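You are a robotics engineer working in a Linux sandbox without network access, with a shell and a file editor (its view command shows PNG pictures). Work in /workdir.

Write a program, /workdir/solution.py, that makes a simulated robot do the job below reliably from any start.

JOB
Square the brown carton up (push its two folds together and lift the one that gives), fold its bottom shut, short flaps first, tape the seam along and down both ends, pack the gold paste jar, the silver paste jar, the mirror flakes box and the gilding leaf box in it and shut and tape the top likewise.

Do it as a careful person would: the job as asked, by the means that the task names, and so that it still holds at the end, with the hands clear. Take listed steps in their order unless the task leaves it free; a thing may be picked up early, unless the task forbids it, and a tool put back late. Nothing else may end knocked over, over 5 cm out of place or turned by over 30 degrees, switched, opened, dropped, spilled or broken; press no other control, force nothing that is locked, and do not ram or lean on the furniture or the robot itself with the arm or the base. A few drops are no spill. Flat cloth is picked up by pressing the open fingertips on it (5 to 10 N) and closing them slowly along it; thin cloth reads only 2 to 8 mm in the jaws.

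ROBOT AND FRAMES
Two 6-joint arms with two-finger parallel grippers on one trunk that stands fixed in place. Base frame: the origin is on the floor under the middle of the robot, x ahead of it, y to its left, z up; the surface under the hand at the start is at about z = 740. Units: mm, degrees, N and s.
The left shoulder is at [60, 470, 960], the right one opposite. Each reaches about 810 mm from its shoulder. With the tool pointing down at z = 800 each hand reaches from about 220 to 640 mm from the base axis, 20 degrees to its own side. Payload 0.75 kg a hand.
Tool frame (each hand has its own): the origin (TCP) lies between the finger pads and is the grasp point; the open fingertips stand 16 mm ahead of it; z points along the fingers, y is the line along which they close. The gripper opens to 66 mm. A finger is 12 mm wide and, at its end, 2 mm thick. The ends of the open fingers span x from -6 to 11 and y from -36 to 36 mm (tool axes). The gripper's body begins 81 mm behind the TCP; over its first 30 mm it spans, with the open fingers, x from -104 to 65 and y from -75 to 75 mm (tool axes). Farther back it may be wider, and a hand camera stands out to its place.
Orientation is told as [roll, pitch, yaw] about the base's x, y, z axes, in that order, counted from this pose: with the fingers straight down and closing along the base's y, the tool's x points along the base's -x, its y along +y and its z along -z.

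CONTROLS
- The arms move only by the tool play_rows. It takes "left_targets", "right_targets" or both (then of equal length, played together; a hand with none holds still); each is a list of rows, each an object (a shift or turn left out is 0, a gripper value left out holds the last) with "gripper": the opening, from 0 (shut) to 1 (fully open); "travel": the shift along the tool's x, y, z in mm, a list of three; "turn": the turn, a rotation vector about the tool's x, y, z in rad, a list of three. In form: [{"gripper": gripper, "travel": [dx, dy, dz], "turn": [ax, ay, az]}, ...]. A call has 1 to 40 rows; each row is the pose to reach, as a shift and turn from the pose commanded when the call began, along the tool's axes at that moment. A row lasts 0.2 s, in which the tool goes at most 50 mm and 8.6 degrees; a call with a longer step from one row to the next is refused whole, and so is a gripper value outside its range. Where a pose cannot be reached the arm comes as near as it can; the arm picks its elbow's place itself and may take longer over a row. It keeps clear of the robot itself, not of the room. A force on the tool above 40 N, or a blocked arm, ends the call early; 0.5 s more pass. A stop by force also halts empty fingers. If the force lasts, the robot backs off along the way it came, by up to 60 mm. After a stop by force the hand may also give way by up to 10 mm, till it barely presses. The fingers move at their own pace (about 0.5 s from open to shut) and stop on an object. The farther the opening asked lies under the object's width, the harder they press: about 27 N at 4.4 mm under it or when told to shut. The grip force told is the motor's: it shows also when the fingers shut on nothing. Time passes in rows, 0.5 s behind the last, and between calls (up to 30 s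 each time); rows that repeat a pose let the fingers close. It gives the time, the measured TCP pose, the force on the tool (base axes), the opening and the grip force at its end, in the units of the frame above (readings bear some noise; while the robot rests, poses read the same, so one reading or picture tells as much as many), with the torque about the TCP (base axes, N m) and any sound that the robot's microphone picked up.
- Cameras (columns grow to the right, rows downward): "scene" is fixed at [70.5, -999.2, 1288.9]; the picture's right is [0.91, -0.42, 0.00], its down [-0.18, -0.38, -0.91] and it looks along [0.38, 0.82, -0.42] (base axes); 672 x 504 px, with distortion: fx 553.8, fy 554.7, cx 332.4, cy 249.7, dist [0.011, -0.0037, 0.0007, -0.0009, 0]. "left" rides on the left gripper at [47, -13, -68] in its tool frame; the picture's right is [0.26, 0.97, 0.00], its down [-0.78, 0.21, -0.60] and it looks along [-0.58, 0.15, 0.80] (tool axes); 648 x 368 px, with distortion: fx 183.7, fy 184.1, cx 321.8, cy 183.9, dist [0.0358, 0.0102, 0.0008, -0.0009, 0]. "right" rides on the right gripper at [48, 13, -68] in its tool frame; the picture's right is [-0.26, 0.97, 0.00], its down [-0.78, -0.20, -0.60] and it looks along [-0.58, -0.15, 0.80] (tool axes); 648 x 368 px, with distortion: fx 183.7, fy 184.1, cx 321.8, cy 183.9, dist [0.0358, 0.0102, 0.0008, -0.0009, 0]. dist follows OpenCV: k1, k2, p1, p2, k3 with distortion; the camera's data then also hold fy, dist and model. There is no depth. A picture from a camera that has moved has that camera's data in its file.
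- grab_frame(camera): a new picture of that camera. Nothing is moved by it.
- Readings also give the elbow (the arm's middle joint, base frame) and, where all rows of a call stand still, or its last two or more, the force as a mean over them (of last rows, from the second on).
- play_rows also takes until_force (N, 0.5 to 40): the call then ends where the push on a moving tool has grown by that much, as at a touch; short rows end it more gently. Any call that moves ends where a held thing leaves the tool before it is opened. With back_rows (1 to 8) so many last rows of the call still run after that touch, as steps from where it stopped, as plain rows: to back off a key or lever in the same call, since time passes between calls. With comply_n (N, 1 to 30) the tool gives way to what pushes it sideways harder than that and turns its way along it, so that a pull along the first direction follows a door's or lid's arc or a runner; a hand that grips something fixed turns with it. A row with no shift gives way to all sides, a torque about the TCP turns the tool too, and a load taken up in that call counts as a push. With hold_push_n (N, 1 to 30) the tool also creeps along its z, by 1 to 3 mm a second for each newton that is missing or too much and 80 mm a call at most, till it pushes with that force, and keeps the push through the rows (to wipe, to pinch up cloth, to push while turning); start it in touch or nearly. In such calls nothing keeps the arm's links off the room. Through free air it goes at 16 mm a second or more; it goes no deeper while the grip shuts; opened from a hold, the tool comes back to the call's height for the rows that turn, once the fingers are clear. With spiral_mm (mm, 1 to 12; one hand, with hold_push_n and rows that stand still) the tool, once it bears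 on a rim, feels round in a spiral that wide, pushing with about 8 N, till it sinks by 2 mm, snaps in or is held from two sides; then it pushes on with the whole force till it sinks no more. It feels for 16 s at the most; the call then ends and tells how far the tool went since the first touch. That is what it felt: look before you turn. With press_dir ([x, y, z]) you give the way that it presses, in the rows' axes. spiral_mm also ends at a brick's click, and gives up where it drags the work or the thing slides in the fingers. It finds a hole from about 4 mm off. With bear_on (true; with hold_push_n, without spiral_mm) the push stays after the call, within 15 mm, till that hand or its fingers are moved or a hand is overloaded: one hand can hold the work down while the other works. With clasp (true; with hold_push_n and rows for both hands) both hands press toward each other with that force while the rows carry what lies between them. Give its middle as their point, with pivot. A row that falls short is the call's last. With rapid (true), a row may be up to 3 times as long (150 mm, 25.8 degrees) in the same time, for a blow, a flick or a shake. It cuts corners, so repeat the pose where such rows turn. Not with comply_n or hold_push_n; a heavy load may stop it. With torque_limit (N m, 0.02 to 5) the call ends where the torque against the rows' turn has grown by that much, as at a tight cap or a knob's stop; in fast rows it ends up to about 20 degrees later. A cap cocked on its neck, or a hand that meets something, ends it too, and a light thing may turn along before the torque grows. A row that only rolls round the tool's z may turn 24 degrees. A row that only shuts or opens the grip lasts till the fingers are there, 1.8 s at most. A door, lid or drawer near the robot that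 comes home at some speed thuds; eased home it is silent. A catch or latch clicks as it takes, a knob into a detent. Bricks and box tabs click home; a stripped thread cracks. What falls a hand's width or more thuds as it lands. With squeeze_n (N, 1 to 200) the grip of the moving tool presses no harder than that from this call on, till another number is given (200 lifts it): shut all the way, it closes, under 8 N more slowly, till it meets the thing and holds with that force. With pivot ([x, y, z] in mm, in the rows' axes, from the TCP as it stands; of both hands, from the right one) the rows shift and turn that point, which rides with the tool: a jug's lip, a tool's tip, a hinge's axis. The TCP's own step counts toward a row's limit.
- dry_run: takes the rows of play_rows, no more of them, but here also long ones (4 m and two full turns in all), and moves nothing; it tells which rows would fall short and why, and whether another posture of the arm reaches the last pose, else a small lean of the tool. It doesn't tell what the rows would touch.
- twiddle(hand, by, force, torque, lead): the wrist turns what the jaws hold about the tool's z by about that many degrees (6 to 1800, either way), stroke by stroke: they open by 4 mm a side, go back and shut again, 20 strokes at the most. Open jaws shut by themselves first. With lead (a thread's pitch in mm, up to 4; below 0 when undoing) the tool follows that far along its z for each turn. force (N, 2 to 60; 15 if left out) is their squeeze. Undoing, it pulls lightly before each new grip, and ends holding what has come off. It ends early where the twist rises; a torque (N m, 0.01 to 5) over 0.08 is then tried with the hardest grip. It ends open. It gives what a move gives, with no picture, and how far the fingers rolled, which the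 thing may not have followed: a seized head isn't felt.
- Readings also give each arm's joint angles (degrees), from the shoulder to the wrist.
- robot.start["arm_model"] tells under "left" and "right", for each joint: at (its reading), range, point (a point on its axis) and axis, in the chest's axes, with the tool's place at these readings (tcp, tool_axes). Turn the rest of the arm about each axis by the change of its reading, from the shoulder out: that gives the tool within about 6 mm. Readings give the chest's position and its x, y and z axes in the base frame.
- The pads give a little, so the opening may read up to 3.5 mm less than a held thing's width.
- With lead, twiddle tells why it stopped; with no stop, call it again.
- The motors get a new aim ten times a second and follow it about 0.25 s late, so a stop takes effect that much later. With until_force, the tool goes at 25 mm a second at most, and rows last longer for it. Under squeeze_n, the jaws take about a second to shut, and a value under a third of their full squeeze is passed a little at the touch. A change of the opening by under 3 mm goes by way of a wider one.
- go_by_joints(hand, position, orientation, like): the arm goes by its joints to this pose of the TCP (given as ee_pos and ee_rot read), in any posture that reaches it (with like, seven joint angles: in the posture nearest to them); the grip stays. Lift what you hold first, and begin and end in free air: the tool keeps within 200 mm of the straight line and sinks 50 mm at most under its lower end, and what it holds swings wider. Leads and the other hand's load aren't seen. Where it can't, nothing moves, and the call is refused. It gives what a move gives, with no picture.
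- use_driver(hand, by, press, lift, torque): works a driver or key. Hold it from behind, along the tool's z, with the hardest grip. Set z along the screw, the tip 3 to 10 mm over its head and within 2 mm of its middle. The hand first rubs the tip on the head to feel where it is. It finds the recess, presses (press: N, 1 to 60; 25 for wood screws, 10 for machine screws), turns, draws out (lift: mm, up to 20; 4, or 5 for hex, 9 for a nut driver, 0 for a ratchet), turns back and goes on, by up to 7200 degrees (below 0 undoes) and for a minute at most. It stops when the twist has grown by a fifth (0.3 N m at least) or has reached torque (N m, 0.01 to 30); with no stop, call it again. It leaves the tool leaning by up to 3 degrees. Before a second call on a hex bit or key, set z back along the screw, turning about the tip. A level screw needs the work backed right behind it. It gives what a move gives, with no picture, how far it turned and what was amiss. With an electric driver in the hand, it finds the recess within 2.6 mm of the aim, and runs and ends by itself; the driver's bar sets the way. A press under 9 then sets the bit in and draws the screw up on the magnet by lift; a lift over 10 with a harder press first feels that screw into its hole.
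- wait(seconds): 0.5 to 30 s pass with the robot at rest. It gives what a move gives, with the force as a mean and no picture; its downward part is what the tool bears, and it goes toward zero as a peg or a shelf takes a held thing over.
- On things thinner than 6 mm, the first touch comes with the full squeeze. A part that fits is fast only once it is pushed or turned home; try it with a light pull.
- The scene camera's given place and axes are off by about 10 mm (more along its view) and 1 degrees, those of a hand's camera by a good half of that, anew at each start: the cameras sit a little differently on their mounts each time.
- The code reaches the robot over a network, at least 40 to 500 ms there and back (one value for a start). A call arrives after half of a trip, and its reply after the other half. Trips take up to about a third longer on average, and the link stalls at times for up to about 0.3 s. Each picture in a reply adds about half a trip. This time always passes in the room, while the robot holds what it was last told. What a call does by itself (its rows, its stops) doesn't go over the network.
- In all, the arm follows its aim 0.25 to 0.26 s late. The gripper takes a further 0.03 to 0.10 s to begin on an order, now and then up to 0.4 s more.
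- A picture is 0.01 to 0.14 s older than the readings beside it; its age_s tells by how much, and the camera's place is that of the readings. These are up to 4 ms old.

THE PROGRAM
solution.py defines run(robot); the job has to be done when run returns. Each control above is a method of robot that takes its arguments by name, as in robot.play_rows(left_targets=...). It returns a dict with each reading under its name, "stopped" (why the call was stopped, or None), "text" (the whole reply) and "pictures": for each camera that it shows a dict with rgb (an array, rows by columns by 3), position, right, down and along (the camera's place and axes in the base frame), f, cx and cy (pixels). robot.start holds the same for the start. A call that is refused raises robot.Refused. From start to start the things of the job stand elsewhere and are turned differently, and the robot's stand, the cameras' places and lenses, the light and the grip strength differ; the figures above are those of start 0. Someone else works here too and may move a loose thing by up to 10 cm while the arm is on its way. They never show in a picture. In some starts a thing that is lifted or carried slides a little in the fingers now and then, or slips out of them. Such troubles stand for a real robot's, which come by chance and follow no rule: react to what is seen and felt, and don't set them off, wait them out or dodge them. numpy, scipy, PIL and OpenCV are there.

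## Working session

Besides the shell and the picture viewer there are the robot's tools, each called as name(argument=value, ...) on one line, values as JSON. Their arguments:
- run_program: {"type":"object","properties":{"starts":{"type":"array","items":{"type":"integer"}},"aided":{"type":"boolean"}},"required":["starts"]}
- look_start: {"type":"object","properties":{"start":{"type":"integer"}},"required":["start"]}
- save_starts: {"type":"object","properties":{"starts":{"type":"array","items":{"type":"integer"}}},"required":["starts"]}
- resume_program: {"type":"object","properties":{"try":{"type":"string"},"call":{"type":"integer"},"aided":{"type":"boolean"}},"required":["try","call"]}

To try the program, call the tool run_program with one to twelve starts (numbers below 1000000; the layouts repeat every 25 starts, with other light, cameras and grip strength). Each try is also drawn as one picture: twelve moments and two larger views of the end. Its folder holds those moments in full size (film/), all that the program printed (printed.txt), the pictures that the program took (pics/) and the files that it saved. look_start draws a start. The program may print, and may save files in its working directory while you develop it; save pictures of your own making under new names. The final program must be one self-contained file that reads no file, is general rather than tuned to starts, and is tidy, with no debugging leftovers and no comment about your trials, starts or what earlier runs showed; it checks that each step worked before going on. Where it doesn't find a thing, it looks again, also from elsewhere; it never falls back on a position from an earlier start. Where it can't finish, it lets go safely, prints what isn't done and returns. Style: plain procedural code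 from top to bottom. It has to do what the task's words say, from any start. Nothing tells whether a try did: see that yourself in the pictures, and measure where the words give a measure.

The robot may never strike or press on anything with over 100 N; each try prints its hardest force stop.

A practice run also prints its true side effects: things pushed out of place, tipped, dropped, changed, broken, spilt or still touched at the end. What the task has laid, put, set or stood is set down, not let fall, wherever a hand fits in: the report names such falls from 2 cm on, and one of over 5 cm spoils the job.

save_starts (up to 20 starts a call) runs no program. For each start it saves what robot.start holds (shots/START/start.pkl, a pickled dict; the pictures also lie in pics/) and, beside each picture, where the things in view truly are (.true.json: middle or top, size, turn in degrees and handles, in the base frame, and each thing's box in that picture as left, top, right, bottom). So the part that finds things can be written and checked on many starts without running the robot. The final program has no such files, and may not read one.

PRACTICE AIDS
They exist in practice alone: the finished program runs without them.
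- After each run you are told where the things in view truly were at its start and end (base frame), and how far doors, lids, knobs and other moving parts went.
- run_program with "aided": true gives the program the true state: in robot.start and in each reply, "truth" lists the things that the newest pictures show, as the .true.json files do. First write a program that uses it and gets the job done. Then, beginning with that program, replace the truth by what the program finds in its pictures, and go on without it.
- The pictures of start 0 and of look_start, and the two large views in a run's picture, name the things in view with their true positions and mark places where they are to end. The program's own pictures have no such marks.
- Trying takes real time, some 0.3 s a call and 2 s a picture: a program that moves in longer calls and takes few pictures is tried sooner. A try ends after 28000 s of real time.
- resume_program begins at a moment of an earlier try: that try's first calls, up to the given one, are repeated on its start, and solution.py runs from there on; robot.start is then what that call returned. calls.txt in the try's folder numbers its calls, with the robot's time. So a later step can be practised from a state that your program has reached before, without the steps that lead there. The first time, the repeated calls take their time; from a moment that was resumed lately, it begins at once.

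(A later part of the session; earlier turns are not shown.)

```bash
cd /workdir; sed -n 1500,2037p solution.py
```

```text
    move({"right": up(poses[-1], 60)})
    find_carton()
    if S["stance"] == "lying":
        raise Trouble("the carton didn't stay standing")


FINGERS = np.array([(x * (5.5 + 22.5 * t) - 3.5 * t, y * (2 + 26 * t), -61 * t) for t in np.linspace(0, 1, 31) for x in (-1, 1) for y in (-1, 1)])


def rim(at=None):
    """The middle of the standing carton's upper rim, and its axes: x along the seam, away from the robot."""
    at = S["at"] if at is None else at
    return vec(at[0], at[1], TABLE + (161.8 if S["stance"] == "on its flaps" else 92.8)), rot(Z, at[2])


def on_flap(hinge, out, R, angle, radius, gap):
    """Shut fingers on the outside of a flap that is bent by angle, and the push that it takes there; in the rim's axes."""
    c, s = cs(angle)
    along, normal, points = Z * c - out * s, out * c + Z * s, FINGERS @ R.T
    lift = 1 + gap - (points @ normal)[points @ along + radius <= FLAP].min()
    return tip(hinge + radius * along + lift * normal, R), -normal * ramp(angle, 10, 90)


def short_flap(hand, angle, gap=0):
    tilt = (2, np.interp(angle, [0, 90, 130], [-38, -30, -21]), 50) if hand == "left" else (26, -8, 67)
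    return on_flap(vec(101.7 * SIDE[hand], 13 if hand == "left" else 42, -3.9), SIDE[hand] * X, slant(np.eye(3), *tilt), angle, 38 + gap, gap)


def long_flap(hand, angle, gap=0):
    u = np.interp(angle, [55, 70], [35, 20]) if hand == "right" else -20
    return on_flap(vec(u, -71.7 * SIDE[hand], 0), -SIDE[hand] * Y, slant(np.eye(3), 45 * SIDE[hand], -10, 90 * SIDE[hand]),
                   angle, np.interp(angle, [-40, -15, 55], [50, 62, 48]), gap)


def at_flaps(flap, hands, angle, gap=0, lift=0, aside=0):
    return {h: compose(rim(), nudge(flap(h, angle, gap)[0], vec(0, -SIDE[h] * aside, lift, 0, 0, 0))) for h in hands}


def fold(flap, hands, a, b, force=0, step=7):
    angles = np.linspace(a, b, abs(b - a) // step + 2)[1:]
    play({h: solve(h, [compose(rim(), flap(h, angle)[0]) for angle in angles]) for h in hands},
         push={h: force * rim()[1] @ flap(h, b)[1] for h in hands})


def pause(seconds):
    S["last"] = S["robot"].wait(seconds=seconds)


def lift_off(hands, mm):
    move({h: up(aim(h), mm) for h in hands}, push={h: 0 * Z for h in hands})


def clasp(angle, at, gap=0, lift=0):
    """The open hands on the long walls of the carton, which is turned end over end by angle from standing bottom up."""
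    T = rot(Y, angle)
    low = min((T @ vec(x, 0, z))[2] for x in (-104, 104) for z in (-92, 73.3))
    c, s = cs(np.interp(angle, [0, 180], [22, -37]))
    return {h: compose((vec(at[0], at[1], TABLE - low + lift), rot(Z, at[2])),
                       tip(-SIDE[h] * (73.4 + gap + 5.5 * abs(s)) * Y, T @ frame(vec(0, SIDE[h] * c, -s), -SIDE[h] * X))) for h in BOTH}


def squeeze(at, force):
    return {h: force * SIDE[h] * rot(Z, at[2])[:, 1] for h in BOTH}


def take_carton(hands, force):
    approach_carton(lambda: hands(S["at"], 40, 40), OPEN)
    move(hands(S["at"], 10))
    settle(*BOTH)
    move(hands(S["at"]), mm=3)
    hold(BOTH, 3, push=squeeze(S["at"], force))


def leave_carton(hands):
    move(hands(WORK, 20), mm=5, push=squeeze(WORK, 0))
    move(hands(WORK, 60, 130))
    find_carton()


def flanks(ways, at, gap=0, lift=0):
    """The open hands on the standing carton's long walls; a way is a place along the wall, a pitch and which side is up."""
    def flank(out, u, pitch, side):
        c, s = cs(pitch)
        return tip(vec(u, out * (73.4 + gap + 5.5 * s), lift - 45), frame(vec(0, -out * c, -s), -out * side * X))
    return {h: compose(rim(at), flank(-SIDE[h], *way)) for h, way in ways.items()}


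def can_slide(hand, way):
    places = [(S["at"], 40, 40), *[(at,) for at in np.linspace(S["at"][:3], WORK, 9)], (WORK, 30, 40), (WORK, 45, 85), (WORK, 60, 130)]
    path = trace(hand, [flanks({hand: way}, *place)[hand] for place in places])
    return bool(path) and ease(path) > 2 and min(clearance(hand, path, things("carton") + [STAND, TABLE_TOP]),
                                                 clearance(hand, path[1:2], S["carton"], first=12)) > 0


def bring_back():
    """Keep the work place clear, and slide the standing carton there if it has strayed."""
    force = 4 + 1.5 * len(S["packed"])
    keep_room()
    for u in 0, 0, 40, -40:
        if np.linalg.norm(S["at"][:2] - WORK[:2]) < 20 and abs(S["at"][2] - WORK[2]) < 11:
            return
        make_room(WORK_ZONE + [zone(S["at"], -118, 118, 88)], [])
        ways = {h: next((way for way in product([u], (37, 22, 50, 62), (1, -1)) if can_slide(h, way)), None) for h in BOTH}
        if all(ways.values()):
            take_carton(partial(flanks, ways), force)
            move(flanks(ways, WORK), mm=6, deg=2, push=squeeze(WORK, force))
            set_carton(S["stance"], np.r_[WORK, S["at"][3:]])
            leave_carton(partial(flanks, ways))


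def raise_long():
    """Bring the splayed long flaps upright again, out of the hands' way."""
    angle = int(S["at"][6:].min())
    approach_carton(lambda: at_flaps(long_flap, BOTH, angle, 0, 70, 45), SHUT)
    move(at_flaps(long_flap, BOTH, angle, 0, 0, 45))
    move(at_flaps(long_flap, BOTH, angle), mm=8)
    fold(long_flap, BOTH, angle, 15)
    fold(long_flap, BOTH, 15, -30, 0, 12)
    lift_off(BOTH, 70)
    set_bends(0, -6)
    find_carton()


def fold_short():
    """Fold both short flaps well past level, since they spring back."""
    approach_carton(lambda: at_flaps(short_flap, BOTH, -8, 14, 15, 45), SHUT)
    move(at_flaps(short_flap, BOTH, -8, 4), mm=15)
    fold(short_flap, BOTH, -8, 80, 4)
    fold(short_flap, BOTH, 80, 130, 6)
    pause(3)
    fold(short_flap, BOTH, 130, 55, 0, 12)
    lift_off(BOTH, 65)
    set_bends(75, S["at"][6:].mean())
    find_carton()
    if S["at"][4:6].min() < 55:
        raise Trouble("the short flaps didn't fold")


def crease_short(end):
    """In the empty carton: pinch a short flap toward its wall, so that it stays level by itself. The jaws open bit by
    bit as they rise, or the flap's spring would wedge the carton between them."""
    def pinch(z):
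        return {"right": compose(rim(), tip(vec(90.4 * end, 46, z - 3.9), slant(np.eye(3), 29, 0, 90)))}
    approach_carton(lambda: {"left": REST["left"], **pinch(45)}, {"right": 0.7})
    settle("right", within=2.5)
    move(pinch(-40), mm=9)
    jaws("right", 0.39)
    pause(2)
    for z, opening in (-29, 0.54), (-16, 0.71), (-3, 0.88), (45, 1):
        move(pinch(z), mm=14, grip={"right": opening})


def hold_short_and_fold_long():
    """In the full carton: hold the short flaps down while the first long flap folds over them, then fold the second."""
    def holder(z):
        return {"left": compose(rim(), tip(vec(0, 25, z - 3.9), slant(np.eye(3), -8, 0, 90)))}
    approach_carton(lambda: {**at_flaps(long_flap, ["right"], -25, 10, 50), **holder(95)}, {"left": 1, "right": 0})
    move({**at_flaps(long_flap, ["right"], -25, 6), **holder(40)}, mm=20)
    settle("left")
    move(holder(-15), mm=5, push={"left": -3 * Z})
    fold(long_flap, ["right"], -25, 62, 5)
    move(holder(30), mm=12, push={"left": 0 * Z})
    move(holder(95))
    fold(long_flap, ["right"], 62, 70, 5)
    set_carton(S["stance"], np.r_[S["at"][:4], 88, 88, 70, S["at"][7]])
    travel(at_flaps(long_flap, ["left"], -25, 16, 50), SHUT)
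    move(at_flaps(long_flap, ["left"], -25, 12))
    fold(long_flap, ["left"], -25, 70, 4)


def shut_flaps():
    if S["at"][6:].min() < -25:
        raise_long()
    bring_back()
    still_open = S["at"][6:].max() < 30
    if still_open:
        fold_short()
    if still_open and S["packed"]:
        hold_short_and_fold_long()
    else:
        if still_open:
            for end in 1, -1:
                crease_short(end)
            set_bends(88, 0)
            find_carton()
        approach_carton(lambda: at_flaps(long_flap, BOTH, -12, 10, 50), SHUT)
        move(at_flaps(long_flap, BOTH, -12, 4), mm=20)
        fold(long_flap, BOTH, -12, 70, 5)
    fold(long_flap, BOTH, 70, 90, 11, 4)
    pause(5)
    proud = max(tool(h)[0][2] - aim(h)[0][2] for h in BOTH)
    fold(long_flap, BOTH, 90, 25, 0, 10)
    lift_off(BOTH, 50)
    set_bends(88, 45)
    find_carton()
    if proud > 10 or S["at"][6:].min() < 30:
        raise Trouble("the flaps didn't fold down")


GUN_HOLD = tip(GUN_GRIP - 24 * Z, frame(vec(cs(39)[1], 0, -cs(39)[0]), -Y))
GUN_HELD = compose(inverse(GUN_HOLD), compose((GUN_GRIP - 24 * Z, rot(Y, 8)), (24 * Z - GUN_GRIP, np.eye(3))))
GUN_READY = compose((vec(365, -335, 1020), rot(Z, -19) @ rot(Y, 72) @ rot(X, 90)), inverse(GUN_HELD))
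# Where tape isn't heard to take on an end wall, the next stroke goes so much farther to the side and presses so hard.
STROKES = [(0, 8), (0, 9.5), (11, 9), (-22, 9), (11, 11)]


def gun_in_hand(shift, turn):
    """The gun's pose in the tool's frame, sagging under its weight, if it has slid and turned so much in the fingers."""
    R = rot(turn, 1)
    return compose(GUN_HELD, (GUN_GRIP + shift - R @ GUN_GRIP, R))


def check_gun(*cameras):
    """See how the gun sits in the fingers, from the roll, the roller and the tape between them. Its sag partly rights
    itself once the roller presses on the carton."""
    def shape(x):
        G = compose(hand, gun_in_hand(x[:3], x[3:]))
        band = G[0] + np.array([(*end, z) for end in ((70, 51), (149, -43)) for z in (-24, 24)]) @ G[1].T
        return [gun_parts(G)[1], ("roll", drum(block(G, ROLLER, (11, 11, 24)))), ("roll", band), ("other", gun_parts(G)[0][1])]
    views, hand = [dict(view, held=dict.fromkeys(SIDE, NOTHING)) for view in look(*cameras)], tool("right")
    x, share = max((fit(shape, vec(0, 0, z, 0, 0, 0), vec(5, 2, 5, 2, 3, 3), views, 7) for z in (0, -28)), key=lambda f: f[1] + f[0][2] / 200)
    if share > 0.4:
        S["slid"], S["roller"] = x[:3] * X, (x[:3] + (rot(x[3:], 1) - np.eye(3)) @ (ROLLER - GUN_GRIP)) * (1, 0, 0.72)
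    if width("right") < 17 or share > 0.4 and np.linalg.norm(x[:3]) > 22:
        S["slid"] = x[:3]
        raise Trouble("the tape gun has slid in the fingers")


def gun_grasp(at):
    """The hand on the gun's handle; a little askew where the wrist needs it, which the jaws put right by turning the gun."""
    for skew in 0, 4, -4, 8, -8, 12, -12:
        pose = compose(gun_on_table(at), tip(GUN_GRIP - 24 * Z, rot(Z, skew) @ GUN_HOLD[1]))
        path = trace("right", [up(pose, z) for z in range(0, 61, 10)])
        if path and ease(path) > 4:
            return pose
    raise Trouble("I can't reach the tape gun")


def take_gun():
    for _ in range(4):
        before = S["gun"]
        travel({"right": up(gun_grasp(before), 62)}, {"right": 0.8})
        S["gun"] = find("tape gun", before, fit_gun, spot_gun, look("right"))
        pose = gun_grasp(S["gun"])
        if steps(aim("right"), up(pose, 62), 10, 6) < 1:
            break
    else:
        raise Trouble("I can't get at the tape gun")
    move({"right": up(pose, 48)})
    settle("right", within=3)
    move({"right": up(pose, 10)}, mm=15)
    settle("right")
    move({"right": pose}, mm=4)
    settle("right")
    if not 17 < jaws("right", 0) < 27:
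        jaws("right", 0.8)
        raise Trouble("I didn't get hold of the tape gun")
    S.setdefault("gun's place", S["gun"])
    S["holds"]["right"], S["slid"], S["roller"] = "gun", np.zeros(3), np.zeros(3)
    p, R = GUN_HELD
    S["load"]["right"], S["point"]["right"] = (0.45, p + 20 * R[:, 0]), p + R @ ROLLER
    S["held"]["right"] = np.array([np.r_[p + R @ vec(x, y, 0), r] for x, y, r in ((-135, -17, 22), (36, 8, 58), (125, -40, 36))])
    move({"right": up(pose, 50)}, mm=7)
    check_gun("right", "scene")


def put_gun_back():
    at = S["gun's place"]
    pose = nudge(gun_grasp(at), np.r_[2 * Z - rot(Z, at[2]) @ S["slid"], 0, 0, 0])
    if width("right") > 12:
        if aim("right")[0][2] > TABLE + 220:
            travel({"right": GUN_READY})
        travel({"right": up(pose, 62)})
        move({"right": up(pose, 35)}, mm=8)
        S["load"]["right"] = 0.2, S["load"]["right"][1]
        move({"right": pose}, mm=5)
        S["gun"] = at
    S["load"]["right"], S["holds"]["right"], S["held"]["right"] = (0.0, np.zeros(3)), None, NOTHING
    S["point"]["right"] = np.zeros(3)
    jaws("right", 0.8)
    lift_off(["right"], 62)
    S["gun"] = find("tape gun", S["gun"], fit_gun, spot_gun, look("right"))


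def roller_at(x, z, pitch, slack=0, aside=0):
    """The right hand's goal that puts the gun's roller at x along the seam and z over it. pitch is the gun's, and slack
    is how far it has turned in the fingers under the push."""
    c, s = cs(pitch)
    R = rot(Z, -x / 60) @ np.column_stack([vec(-c, 0, s), vec(-s, 0, -c), -Y])
    gun = vec(x, -aside, z + BOARD) - R @ ROLLER, R
    return {"right": compose(rim(), compose(gun, inverse(gun_in_hand(S["roller"], slack * Z))))}


def holding(spot, z):
    """The left hand's goal on the shut flaps: open across the seam, or shut beside it."""
    if spot == "across":
        return {"left": compose(rim(), tip(vec(-30, 0, z + BOARD), frame(vec(cs(50)[1], 0, -cs(50)[0]), Y), (9, 0, 16)))}
    return {"left": tip(rim()[0] + rim()[1] @ vec(0, 58, z + BOARD), frame(vec(0, -cs(62)[1], -cs(62)[0]), X), (9, 0, 16))}


def roll(x, z, pitch, slack, along=0, down=0, mm=5):
    """Roll on with this push, which the left hand meets. Gives what was heard: tape rips off the roll as it takes."""
    F = rim()[1]
    move({"left": aim("left"), **roller_at(x, z, pitch, slack)}, mm=mm, deg=3,
         push={"left": F @ vec(-0.7 * along, 0, -22), "right": F @ vec(along, 0, -down)})
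    if "snap" in S["heard"] and z > -10:
        raise Trouble("the tape tore off early")
    if down and x > 0 and tool("right")[0][2] < aim("right")[0][2] - 11:
        raise Trouble("the roller slid off the carton's edge")
    return S["heard"]


def stroke(x, heights, pitch, aside, force):
    """Set the roller on an end wall and roll it through these heights."""
    end = np.sign(x)
    S["roller"] = S["roller"] + aside * Z
    roll(x + 15 * end, heights[0], pitch + 5 * end, 0, mm=9)
    roll(x + 6 * end, heights[0], pitch + 5 * end, 0)
    return roll(x, heights[0], pitch, 6 * end, -2 * end, mm=4) + "".join(roll(x, z, pitch, 6 * end, -force * end) for z in heights)


def tape_far_end():
    for aside, force in STROKES:
        low = stroke(114, (-40, -24), -103, aside, force).count("rip")
        high = roll(114, -3, -103, 6, -force).count("rip")
        if low == 1 and not high:
            high = roll(114, 8, -103, 6, -force).count("rip")
        if low + high > 1:
            return
    raise Trouble("the tape didn't stick to the carton's far end")


def tape_near_end():
    heard = ""
    for way in STROKES:
        if heard.count("rip") < 2:
            heard += stroke(-115, (-27, -33) if "rip" in heard else (-16, -26, -35), -144, *way)
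    if "rip" not in heard.split("snap")[0]:
        raise Trouble("the tape didn't stick to the carton's near end")


def lay_tape():
    """The left hand holds the flaps down while the gun rolls up the far end, along the seam and down the near end, and cuts.
    The gun's side plate would catch on the near wall's edge, so the roller passes that at a distance."""
    travel({"right": GUN_READY})
    approach_carton(lambda: {**holding("across", 85), **roller_at(90, 60, -108, aside=100)}, {"left": 1})
    settle("left")
    move(holding("across", 2), mm=6, push={"left": -8 * Z})
    move(holding("across", -1), mm=1, push={"left": -22 * Z})
    roll(95, 40, -108, 0, mm=15)
    check_gun(*BOTH)
    roll(128, 25, -108, 0, mm=12)
    tape_far_end()
    roll(109, 30, -104, 5, -3, mm=3)
    roll(80, 30, -105, 2)
    roll(77, 11, -105, 2, down=10, mm=2)
    roll(38, 11, -105, 3, down=10)
    move(holding("across", 40), mm=10, push={"left": 0 * Z})
    set_bends(90, 90)
    travel(holding("beside", 35), {"left": 0})
    x, share = fit_carton(S["stance"], S["at"], look(*BOTH, "scene"))
    if share > 0.4 and steps(rim(x), rim(), 9, 5) > 1:
        set_carton(S["stance"], np.r_[x[:3], S["at"][3:]])
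    move(holding("beside", -1), mm=4, push={"left": -22 * Z})
    S["roller"] = S["roller"] + 2 * Z
    if "rip" not in roll(-76, 11, -105, 3, down=10, mm=6):
        raise Trouble("the tape didn't stick to the seam")
    roll(-86, 11, -140, 6, down=9, mm=10)
    roll(-96, 11, -140, 6, down=8)
    roll(-98, 14, -140, 0)
    roll(-128, 10, -145, 0)
    tape_near_end()
    for pitch in -135, -128, -120, -112, -104:
        move(roller_at(-116 - 0.3 * max(0, pitch + 132), -31, pitch, -6), mm=10, deg=3, push={"right": 6 * rim()[1][:, 0]})
        if "snap" in S["heard"]:
            break
    else:
        raise Trouble("the tape wasn't cut")
    move({"left": aim("left"), **roller_at(-145, -33, -125, -3)}, mm=8, push={"left": -10 * Z, "right": 0 * Z})
    move(roller_at(-140, 60, -100))
    lift_off(["left"], 40)
    travel({"left": REST["left"]})


def tape_seam():
    if S.get("taped") != S["stance"]:
        bring_back()
        take_gun()
        lay_tape()
        S["taped"] = S["stance"]
        put_gun_back()
    find_carton()
    if S["at"][6:].min() < 72:
        S["taped"] = None
        raise Trouble("the tape doesn't hold the flaps")
    if steps(gun_on_table(S["gun"]), gun_on_table(S["gun's place"]), 30, 20) > 1:
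        take_gun()
        put_gun_back()


def turn_over():
    """Clasp the long walls between the open hands and turn the carton end over end onto its taped bottom."""
    def turned(angle):
        place = start[:2] + (WORK[:2] - start[:2]) * ramp(angle, 0, 120)
        return clasp(angle, np.r_[place, np.interp(angle, [0, 70, 140, 180], [start[2], -8, -8, WORK[2]])], 0, 42)
    if S["stance"] == "upright":
        return
    take_carton(partial(clasp, 0), 12)
    start, end = S["at"], np.r_[WORK, 90, 0, 0, 0, 0]
    S["maybe"] = [("upright", end), ("on its flaps", start)]
    move(turned(0), mm=5)
    play({h: solve(h, [turned(a)[h] for a in range(0, 181, 4)]) for h in BOTH}, push=squeeze(WORK, 12))
    move(clasp(180, WORK), mm=3)
    set_carton("upright", end)
    leave_carton(partial(clasp, 180))
    if S["stance"] != "upright":
        raise Trouble("the carton didn't turn over")


def splay():
    """Bend the long top flaps outward, so that the hands get in."""
    def flaps(angle, lift=0):
        c, s = cs(angle)
        return {h: compose(rim(), tip(vec(0, -SIDE[h] * (70 + 48 * s), 48 * c + lift), slant(np.eye(3), 15 * SIDE[h], 0, 0), (3.5, 33 * SIDE[h], 16)))
                for h in BOTH}
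    if S["at"][6:].min() > -25:
        bring_back()
    approach_carton(lambda: flaps(-25, 60), OPEN)
    move(flaps(-25), mm=15)
    play({h: solve(h, [flaps(a)[h] for a in range(-19, 101, 7)]) for h in BOTH})
    pause(2)
    play({h: solve(h, [flaps(a)[h] for a in range(88, 39, -12)]) for h in BOTH})
    lift_off(BOTH, 90)
    set_bends(0, -54)
    find_carton()
    if S["at"][6:].max() > -35:
        raise Trouble("the top flaps don't stay open")


def pack(name):
    """Set an item in the middle of the carton and push it to its end: the heavy jars side by side at the far end, since
    the near one may overhang the table, and the boxes before them."""
    def plan():
        bring_in_reach(name)
        if not any(grasps(name, S["items"][name], things(name), True)) and parking(name, S["items"][name], WORK_ZONE, []):
            put_aside(name, WORK_ZONE, [])
        for upright in True, False:
            for way in grasps(name, S["items"][name], things(name), upright):
                return way, None
        raise Trouble(f"I can't get at the {name}")

    def inside(u, z):
        hand, w, lean = S["packed"][name]
        return {hand: compose((rim()[0] * (1, 1, 0), rim()[1]), tip(vec(u, w * (z < 100), TABLE + S["size"][name][2] - 9 + z),
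                                                                    slant(np.eye(3), SIDE[hand] * (lean if z < 100 else 18), 0, 90 * SIDE[hand])))}
    end = 1 if "jar" in name else -int(name != list(ITEMS)[-1])
    if name in S["items"]:
        hand, _ = take_item(name, plan)
        w, lean = (15, 14) if "box" in name else (36, 18)
        if "jar" in name and any(other != name and place[1] * SIDE[hand] > 0 for other, place in S["packed"].items()):
            w, lean = -21, np.interp(stretch(hand, rim()[0]), [575, 640], [0, 20])
        for more in 0, 3, 6, 9, 12:
            S["packed"][name] = hand, w * SIDE[hand], lean + more
            path = trace(hand, [inside(u, 0)[hand] for u in (-19, 19)])
            if path and ease(path) > 2:
                break
        travel(inside(0, 165))
        settle(hand, within=3)
        move(inside(0, 25), mm=20)
        settle(hand, within=2.5)
        move(inside(19 * end, 22), mm=8)
        let_go(hand, inside(19 * end, 0)[hand])
        move(inside(19 * end, 28), mm=12)
    else:
        hand = S["packed"][name][0]
        travel({OTHER[hand]: REST[OTHER[hand]], **inside(0, 165)})
        move(inside(0, 30), mm=20)
    if end:
        move(inside(-18 * end, 28), mm=15, grip={hand: 0})
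        move(inside(-18 * end, 0), mm=12)
        move(inside(18 * end, 0), mm=6)
        move(inside(3 * end, 0))
        for opening in 0.6, 0.8, 1, 0.5:
            jaws(hand, opening)
    move(inside(0, 30))
    move(inside(0, 165))
    find_carton()


STEPS = [("look the table over", survey), ("square the carton up", square_up), ("stand it bottom up", stand_up),
         ("fold the bottom shut", shut_flaps), ("tape the bottom", tape_seam), ("turn it over", turn_over), ("open the top", splay),
         *[("pack the " + name, partial(pack, name)) for name in ITEMS], ("fold the top shut", shut_flaps), ("tape the top", tape_seam)]


def get_clear():
    """After a mishap: stop pushing, lift the hands, a laden one first, and put back what they hold."""
    for hand in sorted(BOTH, key=lambda h: not S["holds"][h]):
        reach = [mm for mm in (70, 35, 10) if trace(hand, [away(aim(hand), mm)], S["aim"][hand])]
        with suppress(Trouble):
            move({hand: away(aim(hand), max(reach, default=0))}, mm=10, push={hand: 0 * Z})
    for hand in BOTH:
        if S["holds"][hand] == "gun":
            put_gun_back()
        elif S["holds"][hand]:
            _, name, at, pose = S["home"]
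            if width(hand) > 15:
                travel({hand: away(pose, 70)})
                let_go(hand, pose)
                move({hand: away(pose, 65)})
            S["items"][name], S["holds"][hand], S["held"][hand] = at, None, NOTHING


def attempt(step):
    for k in range(6):
        try:
            if k:
                get_clear()
                if "stance" in S:
                    find_carton()
            return step()
        except Exception as trouble:
            why = trouble
    return str(why)


def run(robot):
    begin(robot)
    for hand in BOTH:
        resync(hand)
    for k, (_, step) in enumerate(STEPS):
        why = attempt(step)
        if why:
            print(f"Stopped: {why}. Not done: {', '.join(name for name, _ in STEPS[k:])}.")
            with suppress(Trouble, robot.Refused):
                get_clear()
            break
    with suppress(Trouble, robot.Refused):
        travel(REST, OPEN)
```

View /workdir/runs/071_start412/film.png

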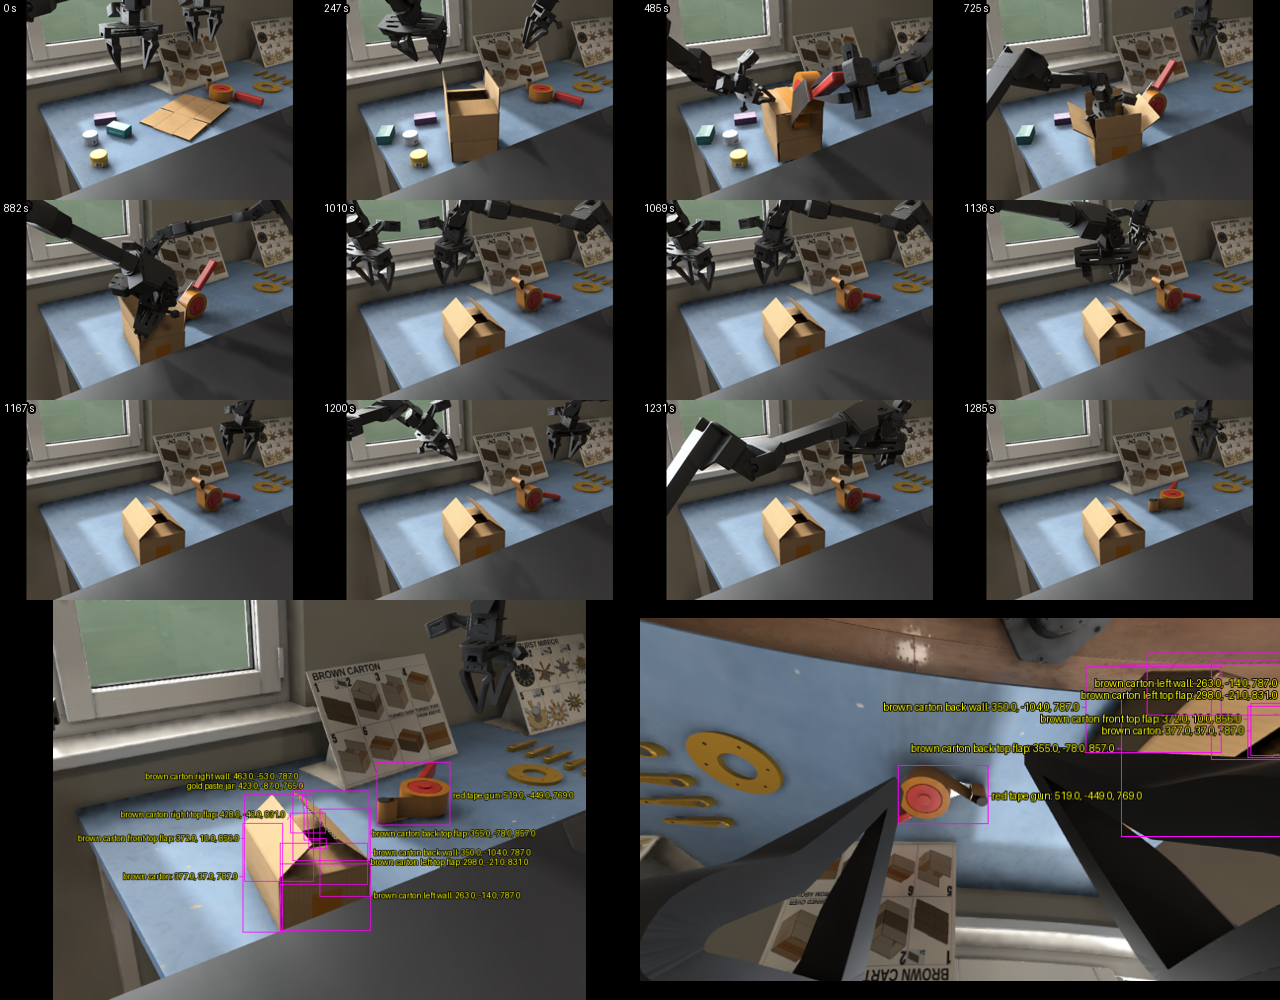

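```bash
cd /workdir/runs; awk '$2>440 && $2<600' 071_start412/calls.txt | tr '\n' ';' ; echo; ls 071_start412/pics | grep png | sed -n 150,215p | tr '\n' ' '; cat ../dev/mont.py; cat ../dev/dbg2.py
```

```text
234 441.8 s play_rows;235 444.1 s play_rows;236 446.9 s play_rows;237 449.4 s play_rows;238 451.3 s play_rows;239 458.0 s play_rows;240 458.4 s grab_frame;241 458.9 s grab_frame;242 459.4 s grab_frame;243 462.7 s play_rows;244 467.6 s play_rows;245 471.3 s play_rows;246 472.8 s play_rows;247 474.2 s play_rows;248 477.1 s play_rows;249 479.0 s play_rows;250 480.2 s play_rows;251 482.3 s play_rows;252 483.4 s play_rows;253 484.6 s play_rows;254 485.9 s play_rows;255 487.6 s play_rows;256 489.1 s play_rows;257 490.5 s play_rows;258 493.0 s play_rows;259 494.2 s play_rows;260 498.7 s play_rows;261 503.2 s play_rows;262 509.1 s play_rows;263 510.1 s go_by_joints;264 511.2 s go_by_joints;265 513.5 s play_rows;266 515.7 s play_rows;267 517.0 s play_rows;268 518.4 s play_rows;269 518.8 s grab_frame;270 522.3 s play_rows;271 522.7 s grab_frame;272 523.2 s grab_frame;273 523.7 s grab_frame;274 528.5 s play_rows;275 528.8 s grab_frame;276 529.3 s grab_frame;277 529.8 s grab_frame;278 538.3 s play_rows;279 538.6 s grab_frame;280 539.1 s grab_frame;281 539.6 s grab_frame;282 542.6 s play_rows;283 547.1 s play_rows;284 547.5 s grab_frame;285 548.0 s grab_frame;286 548.5 s grab_frame;287 554.7 s play_rows;288 555.1 s grab_frame;289 555.6 s grab_frame;290 556.1 s grab_frame;291 560.2 s play_rows;292 562.5 s play_rows;293 566.2 s play_rows;294 566.5 s grab_frame;295 567.1 s grab_frame;296 567.6 s grab_frame;297 569.3 s play_rows;298 569.7 s grab_frame;299 570.2 s grab_frame;300 570.7 s grab_frame;301 576.4 s play_rows;302 576.7 s grab_frame;303 577.3 s grab_frame;304 577.8 s grab_frame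;305 579.7 s play_rows;306 580.8 s play_rows;307 581.8 s play_rows;308 583.5 s play_rows;309 584.9 s play_rows;310 587.6 s play_rows;311 596.6 s play_rows;312 598.8 s play_rows;
500_right.png 501_scene.png 508_right.png 509_left.png 510_scene.png 512_left.png 513_right.png 514_scene.png 522_right.png 523_left.png 524_scene.png 526_left.png 527_right.png 528_scene.png 545_right.png 546_left.png 547_scene.png 549_right.png 551_right.png 552_left.png 553_scene.png 555_right.png 556_left.png 557_scene.png 559_right.png 561_right.png 562_left.png 563_scene.png 565_right.png 566_left.png 567_scene.png 570_left.png 571_right.png 572_scene.png 575_right.png 576_left.png 577_scene.png 579_right.png 580_left.png 581_scene.png 585_right.png 586_left.png 587_scene.png 589_right.png 591_right.png 592_left.png 593_scene.png 595_right.png 596_left.png 597_scene.png 600_left.png 601_right.png 602_scene.png 605_right.png 606_left.png 607_scene.png 609_right.png 610_left.png 611_scene.png 615_right.png 616_left.png 617_scene.png 619_right.png 621_right.png 622_left.png 623_scene.png import sys,cv2,numpy as np
d=sys.argv[1]; ims=[]
for n in sys.argv[2:]:
    a=cv2.imread(f'/workdir/runs/{d}/pics/{n}.png')
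    if 'scene' in n: a=cv2.resize(a[60:300,40:463],(648,368),interpolation=cv2.INTER_CUBIC)
    cv2.putText(a,n,(2,14),0,.5,(0,0,255),2); ims.append(a)
while len(ims)%3: ims.append(ims[0]*0)
cv2.imwrite('/workdir/v/a.png',np.vstack([np.hstack(ims[i:i+3]) for i in range(0,len(ims),3)]))


import pickle, time, sys, traceback, copy
np.set_printoptions(precision=1, suppress=True, linewidth=250)
OUT=open('out.txt','w'); TR=open('trace.txt','w'); NC=[0]; STATES={}; TRUE={}; FITS=open('fits.pkl','wb')
I=lambda v:'['+' '.join('%d'%round(x) for x in v)+']'
def P(*a): print(*a,file=OUT,flush=True); print('>>',*a,file=TR,flush=True)
def state(): return copy.deepcopy({k:v for k,v in S.items() if k not in('robot','last')})
def where():
    fs=[f for f in traceback.extract_stack() if f.name in TOP]; return '>'.join(f.name[:4] for f in fs[:-1])+''.join(f'>{f.name}:{f.lineno}' for f in fs[-1:])
TOP='drag survey take_item put_aside slide_flat raise_fold stand_up shut_flaps crease_short fold_short raise_long hold_short_and_fold_long take_gun put_gun_back tape_seam turn_over splay pack get_clear find_carton find bring_back lay_tape'.split()
def gauge(p,yaw=0):
    g=S.get('gauge',(0*Z,np.eye(3))); return np.r_[g[0]+g[1]@vec(*p),yaw+turn_of(g[1])[2]]
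def cpose(T):
    a=None
    for n,f in(('left wall',0),('right wall',0),('back wall',1)):
        if n in T: a=180-T[n]['now'] if f else T[n]['now']
    if a is None: return
    c,s=cs(a); A=[];B=[]
    mid={'left':vec(-100-1.7*s,0,1.7*c),'right':vec(100+1.7*s,0,-1.7*c),'front':vec(-70*c,0,-70*s-1.7),'back':vec(70*c,0,70*s+1.7)}
    for w,m in mid.items():
        n='brown carton' if w=='front' else w+' wall'
        if n in T: A.append(m);B.append(T[n]['centre'])
        for e,k in(('top',1),('bottom',-1)):
            n=f'{w} {e} flap'
            if n in T: A.append(m+Y*k*(45.5 if w in('front','back') else 41.6)); B.append(T[n]['pivot'])
    if len(A)<4: return
    A=np.array(A);B=np.array(B); R=Rot.align_vectors(B-B.mean(0),A-A.mean(0))[0].as_matrix()
    return B.mean(0)-R@A.mean(0),R,a
def ctrue():
    c=cpose(TRUE)
    if not c: return np.zeros(6)
    p,R,a=c; lie=abs(R[2,2])>.7
    g=gauge(p-lie*70*cs(a)[0]*R[:,0],np.degrees(np.arctan2(R[1,0],R[0,0])))
    return vec(g[0],g[1],g[3] if lie else wrap(g[3],180),a if lie or R[2,1]>0 else 180-a,p[2]-740,np.degrees(np.arccos(min(1,abs(R[2,2 if lie else 1])))))
def tstr():
    T=TRUE; s='C'+I(ctrue())
    for e in('bottom','top'): s+=' '+e[0].upper()+':'+','.join(f"{T[f'{w} {e} flap']['now']:.0f}" if f'{w} {e} flap' in T else '' for w in('left','right','front','back'))
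    return s
def true_at(n):
    t=TRUE.get(n); return gauge(t['centre'],t['yaw'])[[0,1,3]] if t else np.full(3,9999)
def gstr():
    t=TRUE.get('red tape gun')
    if t is None: return ''
    G0=compose(tool('right'),GUN_HELD); c=gauge(t['centre'])[:3]; hd=gauge(t['handles'][0])[:3]
    def res(x):
        R=rot(x,1)@G0[1]; hz=np.abs(R[2])@vec(*t['size'])
        return np.r_[c+R@vec(-93,-17,0)-hd,1.5*(np.degrees(np.arccos(R[2,2]))-t['tilt']),hz-np.ptp(t['foot_top_z']),.02*x]
    G=c,rot(least_squares(res,np.zeros(3)).x,1)@G0[1]; d=compose(inverse(G0),G); o,F=rim(ctrue() if ctrue().any() else None)
    return f" gun{I(d[0]+d[1]@GUN_GRIP-GUN_GRIP)}{I(turn_of(d[1]))} roller{I((G[0]+G[1]@ROLLER-o-BOARD*Z)@F)}"
def istr():
    o,F=rim(ctrue()); return ' '.join(f"{n[:3]}{I((gauge(TRUE[n]['centre'])[:3]-o)@F)}t{TRUE[n]['tilt']}" for n in ITEMS if n in TRUE and n not in S['items'])
class Spy:
    def __init__(s,r): s.r=r; s.start=r.start; s.Refused=r.Refused
    def __getattr__(s,n):
        def f(**k):
            x=getattr(s.r,n)(**k); NC[0]+=1
            if n!='grab_frame': TRUE.clear()
            TRUE.update({t['name'].replace('brown carton ', ''): t for t in x.get('truth',[])})
            if x.get('stopped'): P(f'#{NC[0]} STOPPED',where(),x['stopped'][:160])
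            if x.get('heard') and x['heard'].replace('rip','').strip(', '): P(f'#{NC[0]} heard',where(),x['heard'])
            if n=='grab_frame': cv2.imwrite(f"s{NC[0]:03d}_{k['camera']}.jpg",x['pictures'][k['camera']]['rgb'][...,::-1])
            elif len(S['aim'])==2:
                S['last']=x; t=f"#{NC[0]} {x['time_s']:.0f}s {where()} "
                for h in SIDE:
                    if h+'_targets' in k or n=='wait': t+=f"{h[0].upper()}{I(tool(h)[0])}e{I(tool(h)[0]-aim(h)[0])}F{I(x[h+'_contact_force'])}w{width(h):.1f}{'g%d'%x[h+'_grasp_force'] if 'take_gun' in t else ''} q{true_joints(h)[2]:.0f} "
                    if np.abs(true_joints(h)-S['aim'][h]).max()>12 and len(k.get(h+'_targets',[]))<40: P(f'#{NC[0]} JOINTS',where(),h,I(true_joints(h)),I(S['aim'][h]))
                print(t+tstr()+(gstr() if S['holds']['right']=='gun' else '')+' '+(istr() if 'pack' in t or 'take_item' in t or 'put_aside' in t else ''),x.get('heard') or '',file=TR,flush=True)
            return x
        return f
def spy(name,after):
    f=globals()[name]
    def g(*a,**k):
        r=f(*a,**k); after(r,*a,**k); return r
    globals()[name]=g
SAVED={}
def dump(kind,args,views,r,true):
    for v in views:
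        if 'id' not in v: v['id']=len(SAVED); SAVED[v['id']]=1; pickle.dump(('view',{k:x for k,x in v.items() if k=='rgb' or not(isinstance(x,np.ndarray) and x.size>999) and k!='balls'}),FITS)
    st=state()
    for k in('room','clutter'):
        if k in st: st[k]=np.uint8(np.minimum(st[k],255))
    pickle.dump((kind,dict(args=args,views=[v['id'] for v in views],S=st,r=r,true=true,where=where(),n=NC[0],T=dict(TRUE))),FITS); FITS.flush()
def after_cal(r,views):
    t=ctrue(); R=rot(Z,r[0][2]-t[2])
    if t.any(): S['gauge']=(vec(*r[0][:2],0)-R@vec(*t[:2],0),R)
    P('calibrated',r[0]-t[:3],round(r[1],2)); dump('cal',(),views,r,t)
def after_carton(r,stance,x,views,wide=1):
    t=ctrue(); P(f"  #{NC[0]} fit {where()} w{wide} {I(r[0])} sh{r[1]:.2f} err{r[0][:4]-t[:4] if t.any() else ''} {tstr()[tstr().index('B:'):] if len(x)>4 else ''}"); dump('carton',(stance,x,wide),views,r,t)
def after_item(r,name,at,views):
    if 'spot_item' in [f.name for f in traceback.extract_stack()]: return
    e=r[0]-true_at(name); e[2]=wrap(e[2],180)*('box' in name); P(f"  #{NC[0]} {name[:3]} {where()} {I(r[0])} moved{I(r[0]-at)} sh{r[1]:.2f} err{I(e)}"); dump('item',(name,at),views,r,true_at(name))
def after_gun(r,at,views): P(f"  #{NC[0]} gun {I(r[0])} moved{I(r[0]-at)} sh{r[1]:.2f} err{r[0]-true_at('red tape gun')}"); dump('gun',(at,),views,r,true_at('red tape gun'))
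spy('calibrate',after_cal); spy('fit_carton',after_carton); spy('fit_item',after_item); spy('fit_gun',after_gun); spy('spot_item',lambda r,n,v:after_item(r,n,r[0],v))
spy('missing',lambda r,v:r and P(f'  #{NC[0]} MISSING',where(),r))
spy('check_gun',lambda r,*c:P(f'  #{NC[0]} slid',I(S['roller']),gstr()))
def after_fit(r,shape,x0,sigma,views,*a):
    if 'check_gun' in shape.__qualname__ and not x0.any(): P(f'  #{NC[0]} slid fit',I(r[0]),round(r[1],2)); dump('held',(),views,r,gstr())
spy('fit',after_fit)
class Halt(BaseException): pass
def traced(k,name,f):
    def g():
        STATES[NC[0]]=(k,state()); pickle.dump(STATES,open('states.pkl','wb')); P(f"== #{NC[0]} {S['last']['time_s']:.0f}s {name} {tstr()}",istr() if k>7 else '')
        if k>LAST: raise Halt
        try: f()
        except Exception as e:
            P('TROUBLE',repr(e),[(f.name,f.lineno) for f in traceback.extract_tb(e.__traceback__)][1:7])
            if not RETRY: raise Halt
            raise
    return name,g
STEPS=[traced(k,*s) for k,s in enumerate(STEPS)]
run0=run
def run(robot):
    global STEPS,resync,begin
    t=time.time()
    if robot.start['time_s']>1:
        import glob,re
        c=[(f,int(n)) for f in glob.glob('/workdir/runs/0[4-9]*/out.txt')+glob.glob('/workdir/runs/1*/out.txt') for n,s in re.findall(r'== #(\d+) (\d+)s',open(f).read()) if abs(int(s)-robot.start['time_s'])<3]
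        c=[(pickle.load(open(f.replace('out.txt','states.pkl'),'rb'))[n],n,f) for f,n in sorted(c)]
        (k,st),NC[0],f=min(c,key=lambda c:sum(np.linalg.norm(fk(h,c[0][1]['aim'][h]-c[0][1]['offset'][h])[0]-robot.start[h+'_ee_pos']) for h in SIDE))
        P('resumed',f); STEPS=STEPS[k:]; r0=resync; n=[0]
        def begin(r): S.update(gain=dict.fromkeys(("left","right","scene"),(1,1)),needed=[],size=dict(ITEMS),packed={},maybe=[],faint=[],point={h:0*Z for h in SIDE}); S.update(st,robot=r,last=r.start)
        def resync(h):
            n[0]+=1
            if n[0]>2: r0(h)
    if 'experiment' in globals(): STEPS=[traced(0,'exp',experiment),traced(999,'end',None)]
    try: run0(Spy(robot))
    except Halt: print('halt')
    except Exception: P(traceback.format_exc()); print('EXC')
    if INSPECT and S['stance']!='lying' and not any(S['holds'].values()):
        o,F=rim(); travel(REST,OPEN)
        for u,w,hd in (150,-70,145),(-160,-30,10): travel({'right':(o+F@vec(u,w,25),slant(F,0,0,hd))}); cv2.imwrite(f'end{u}.png',look('right')[0]['rgb'][...,::-1])
    P('END',tstr(),istr() if len(S.get('at',()))>4 else '',"real",round(time.time()-t),"calls",NC[0],'sim',S['last']['time_s'])
```

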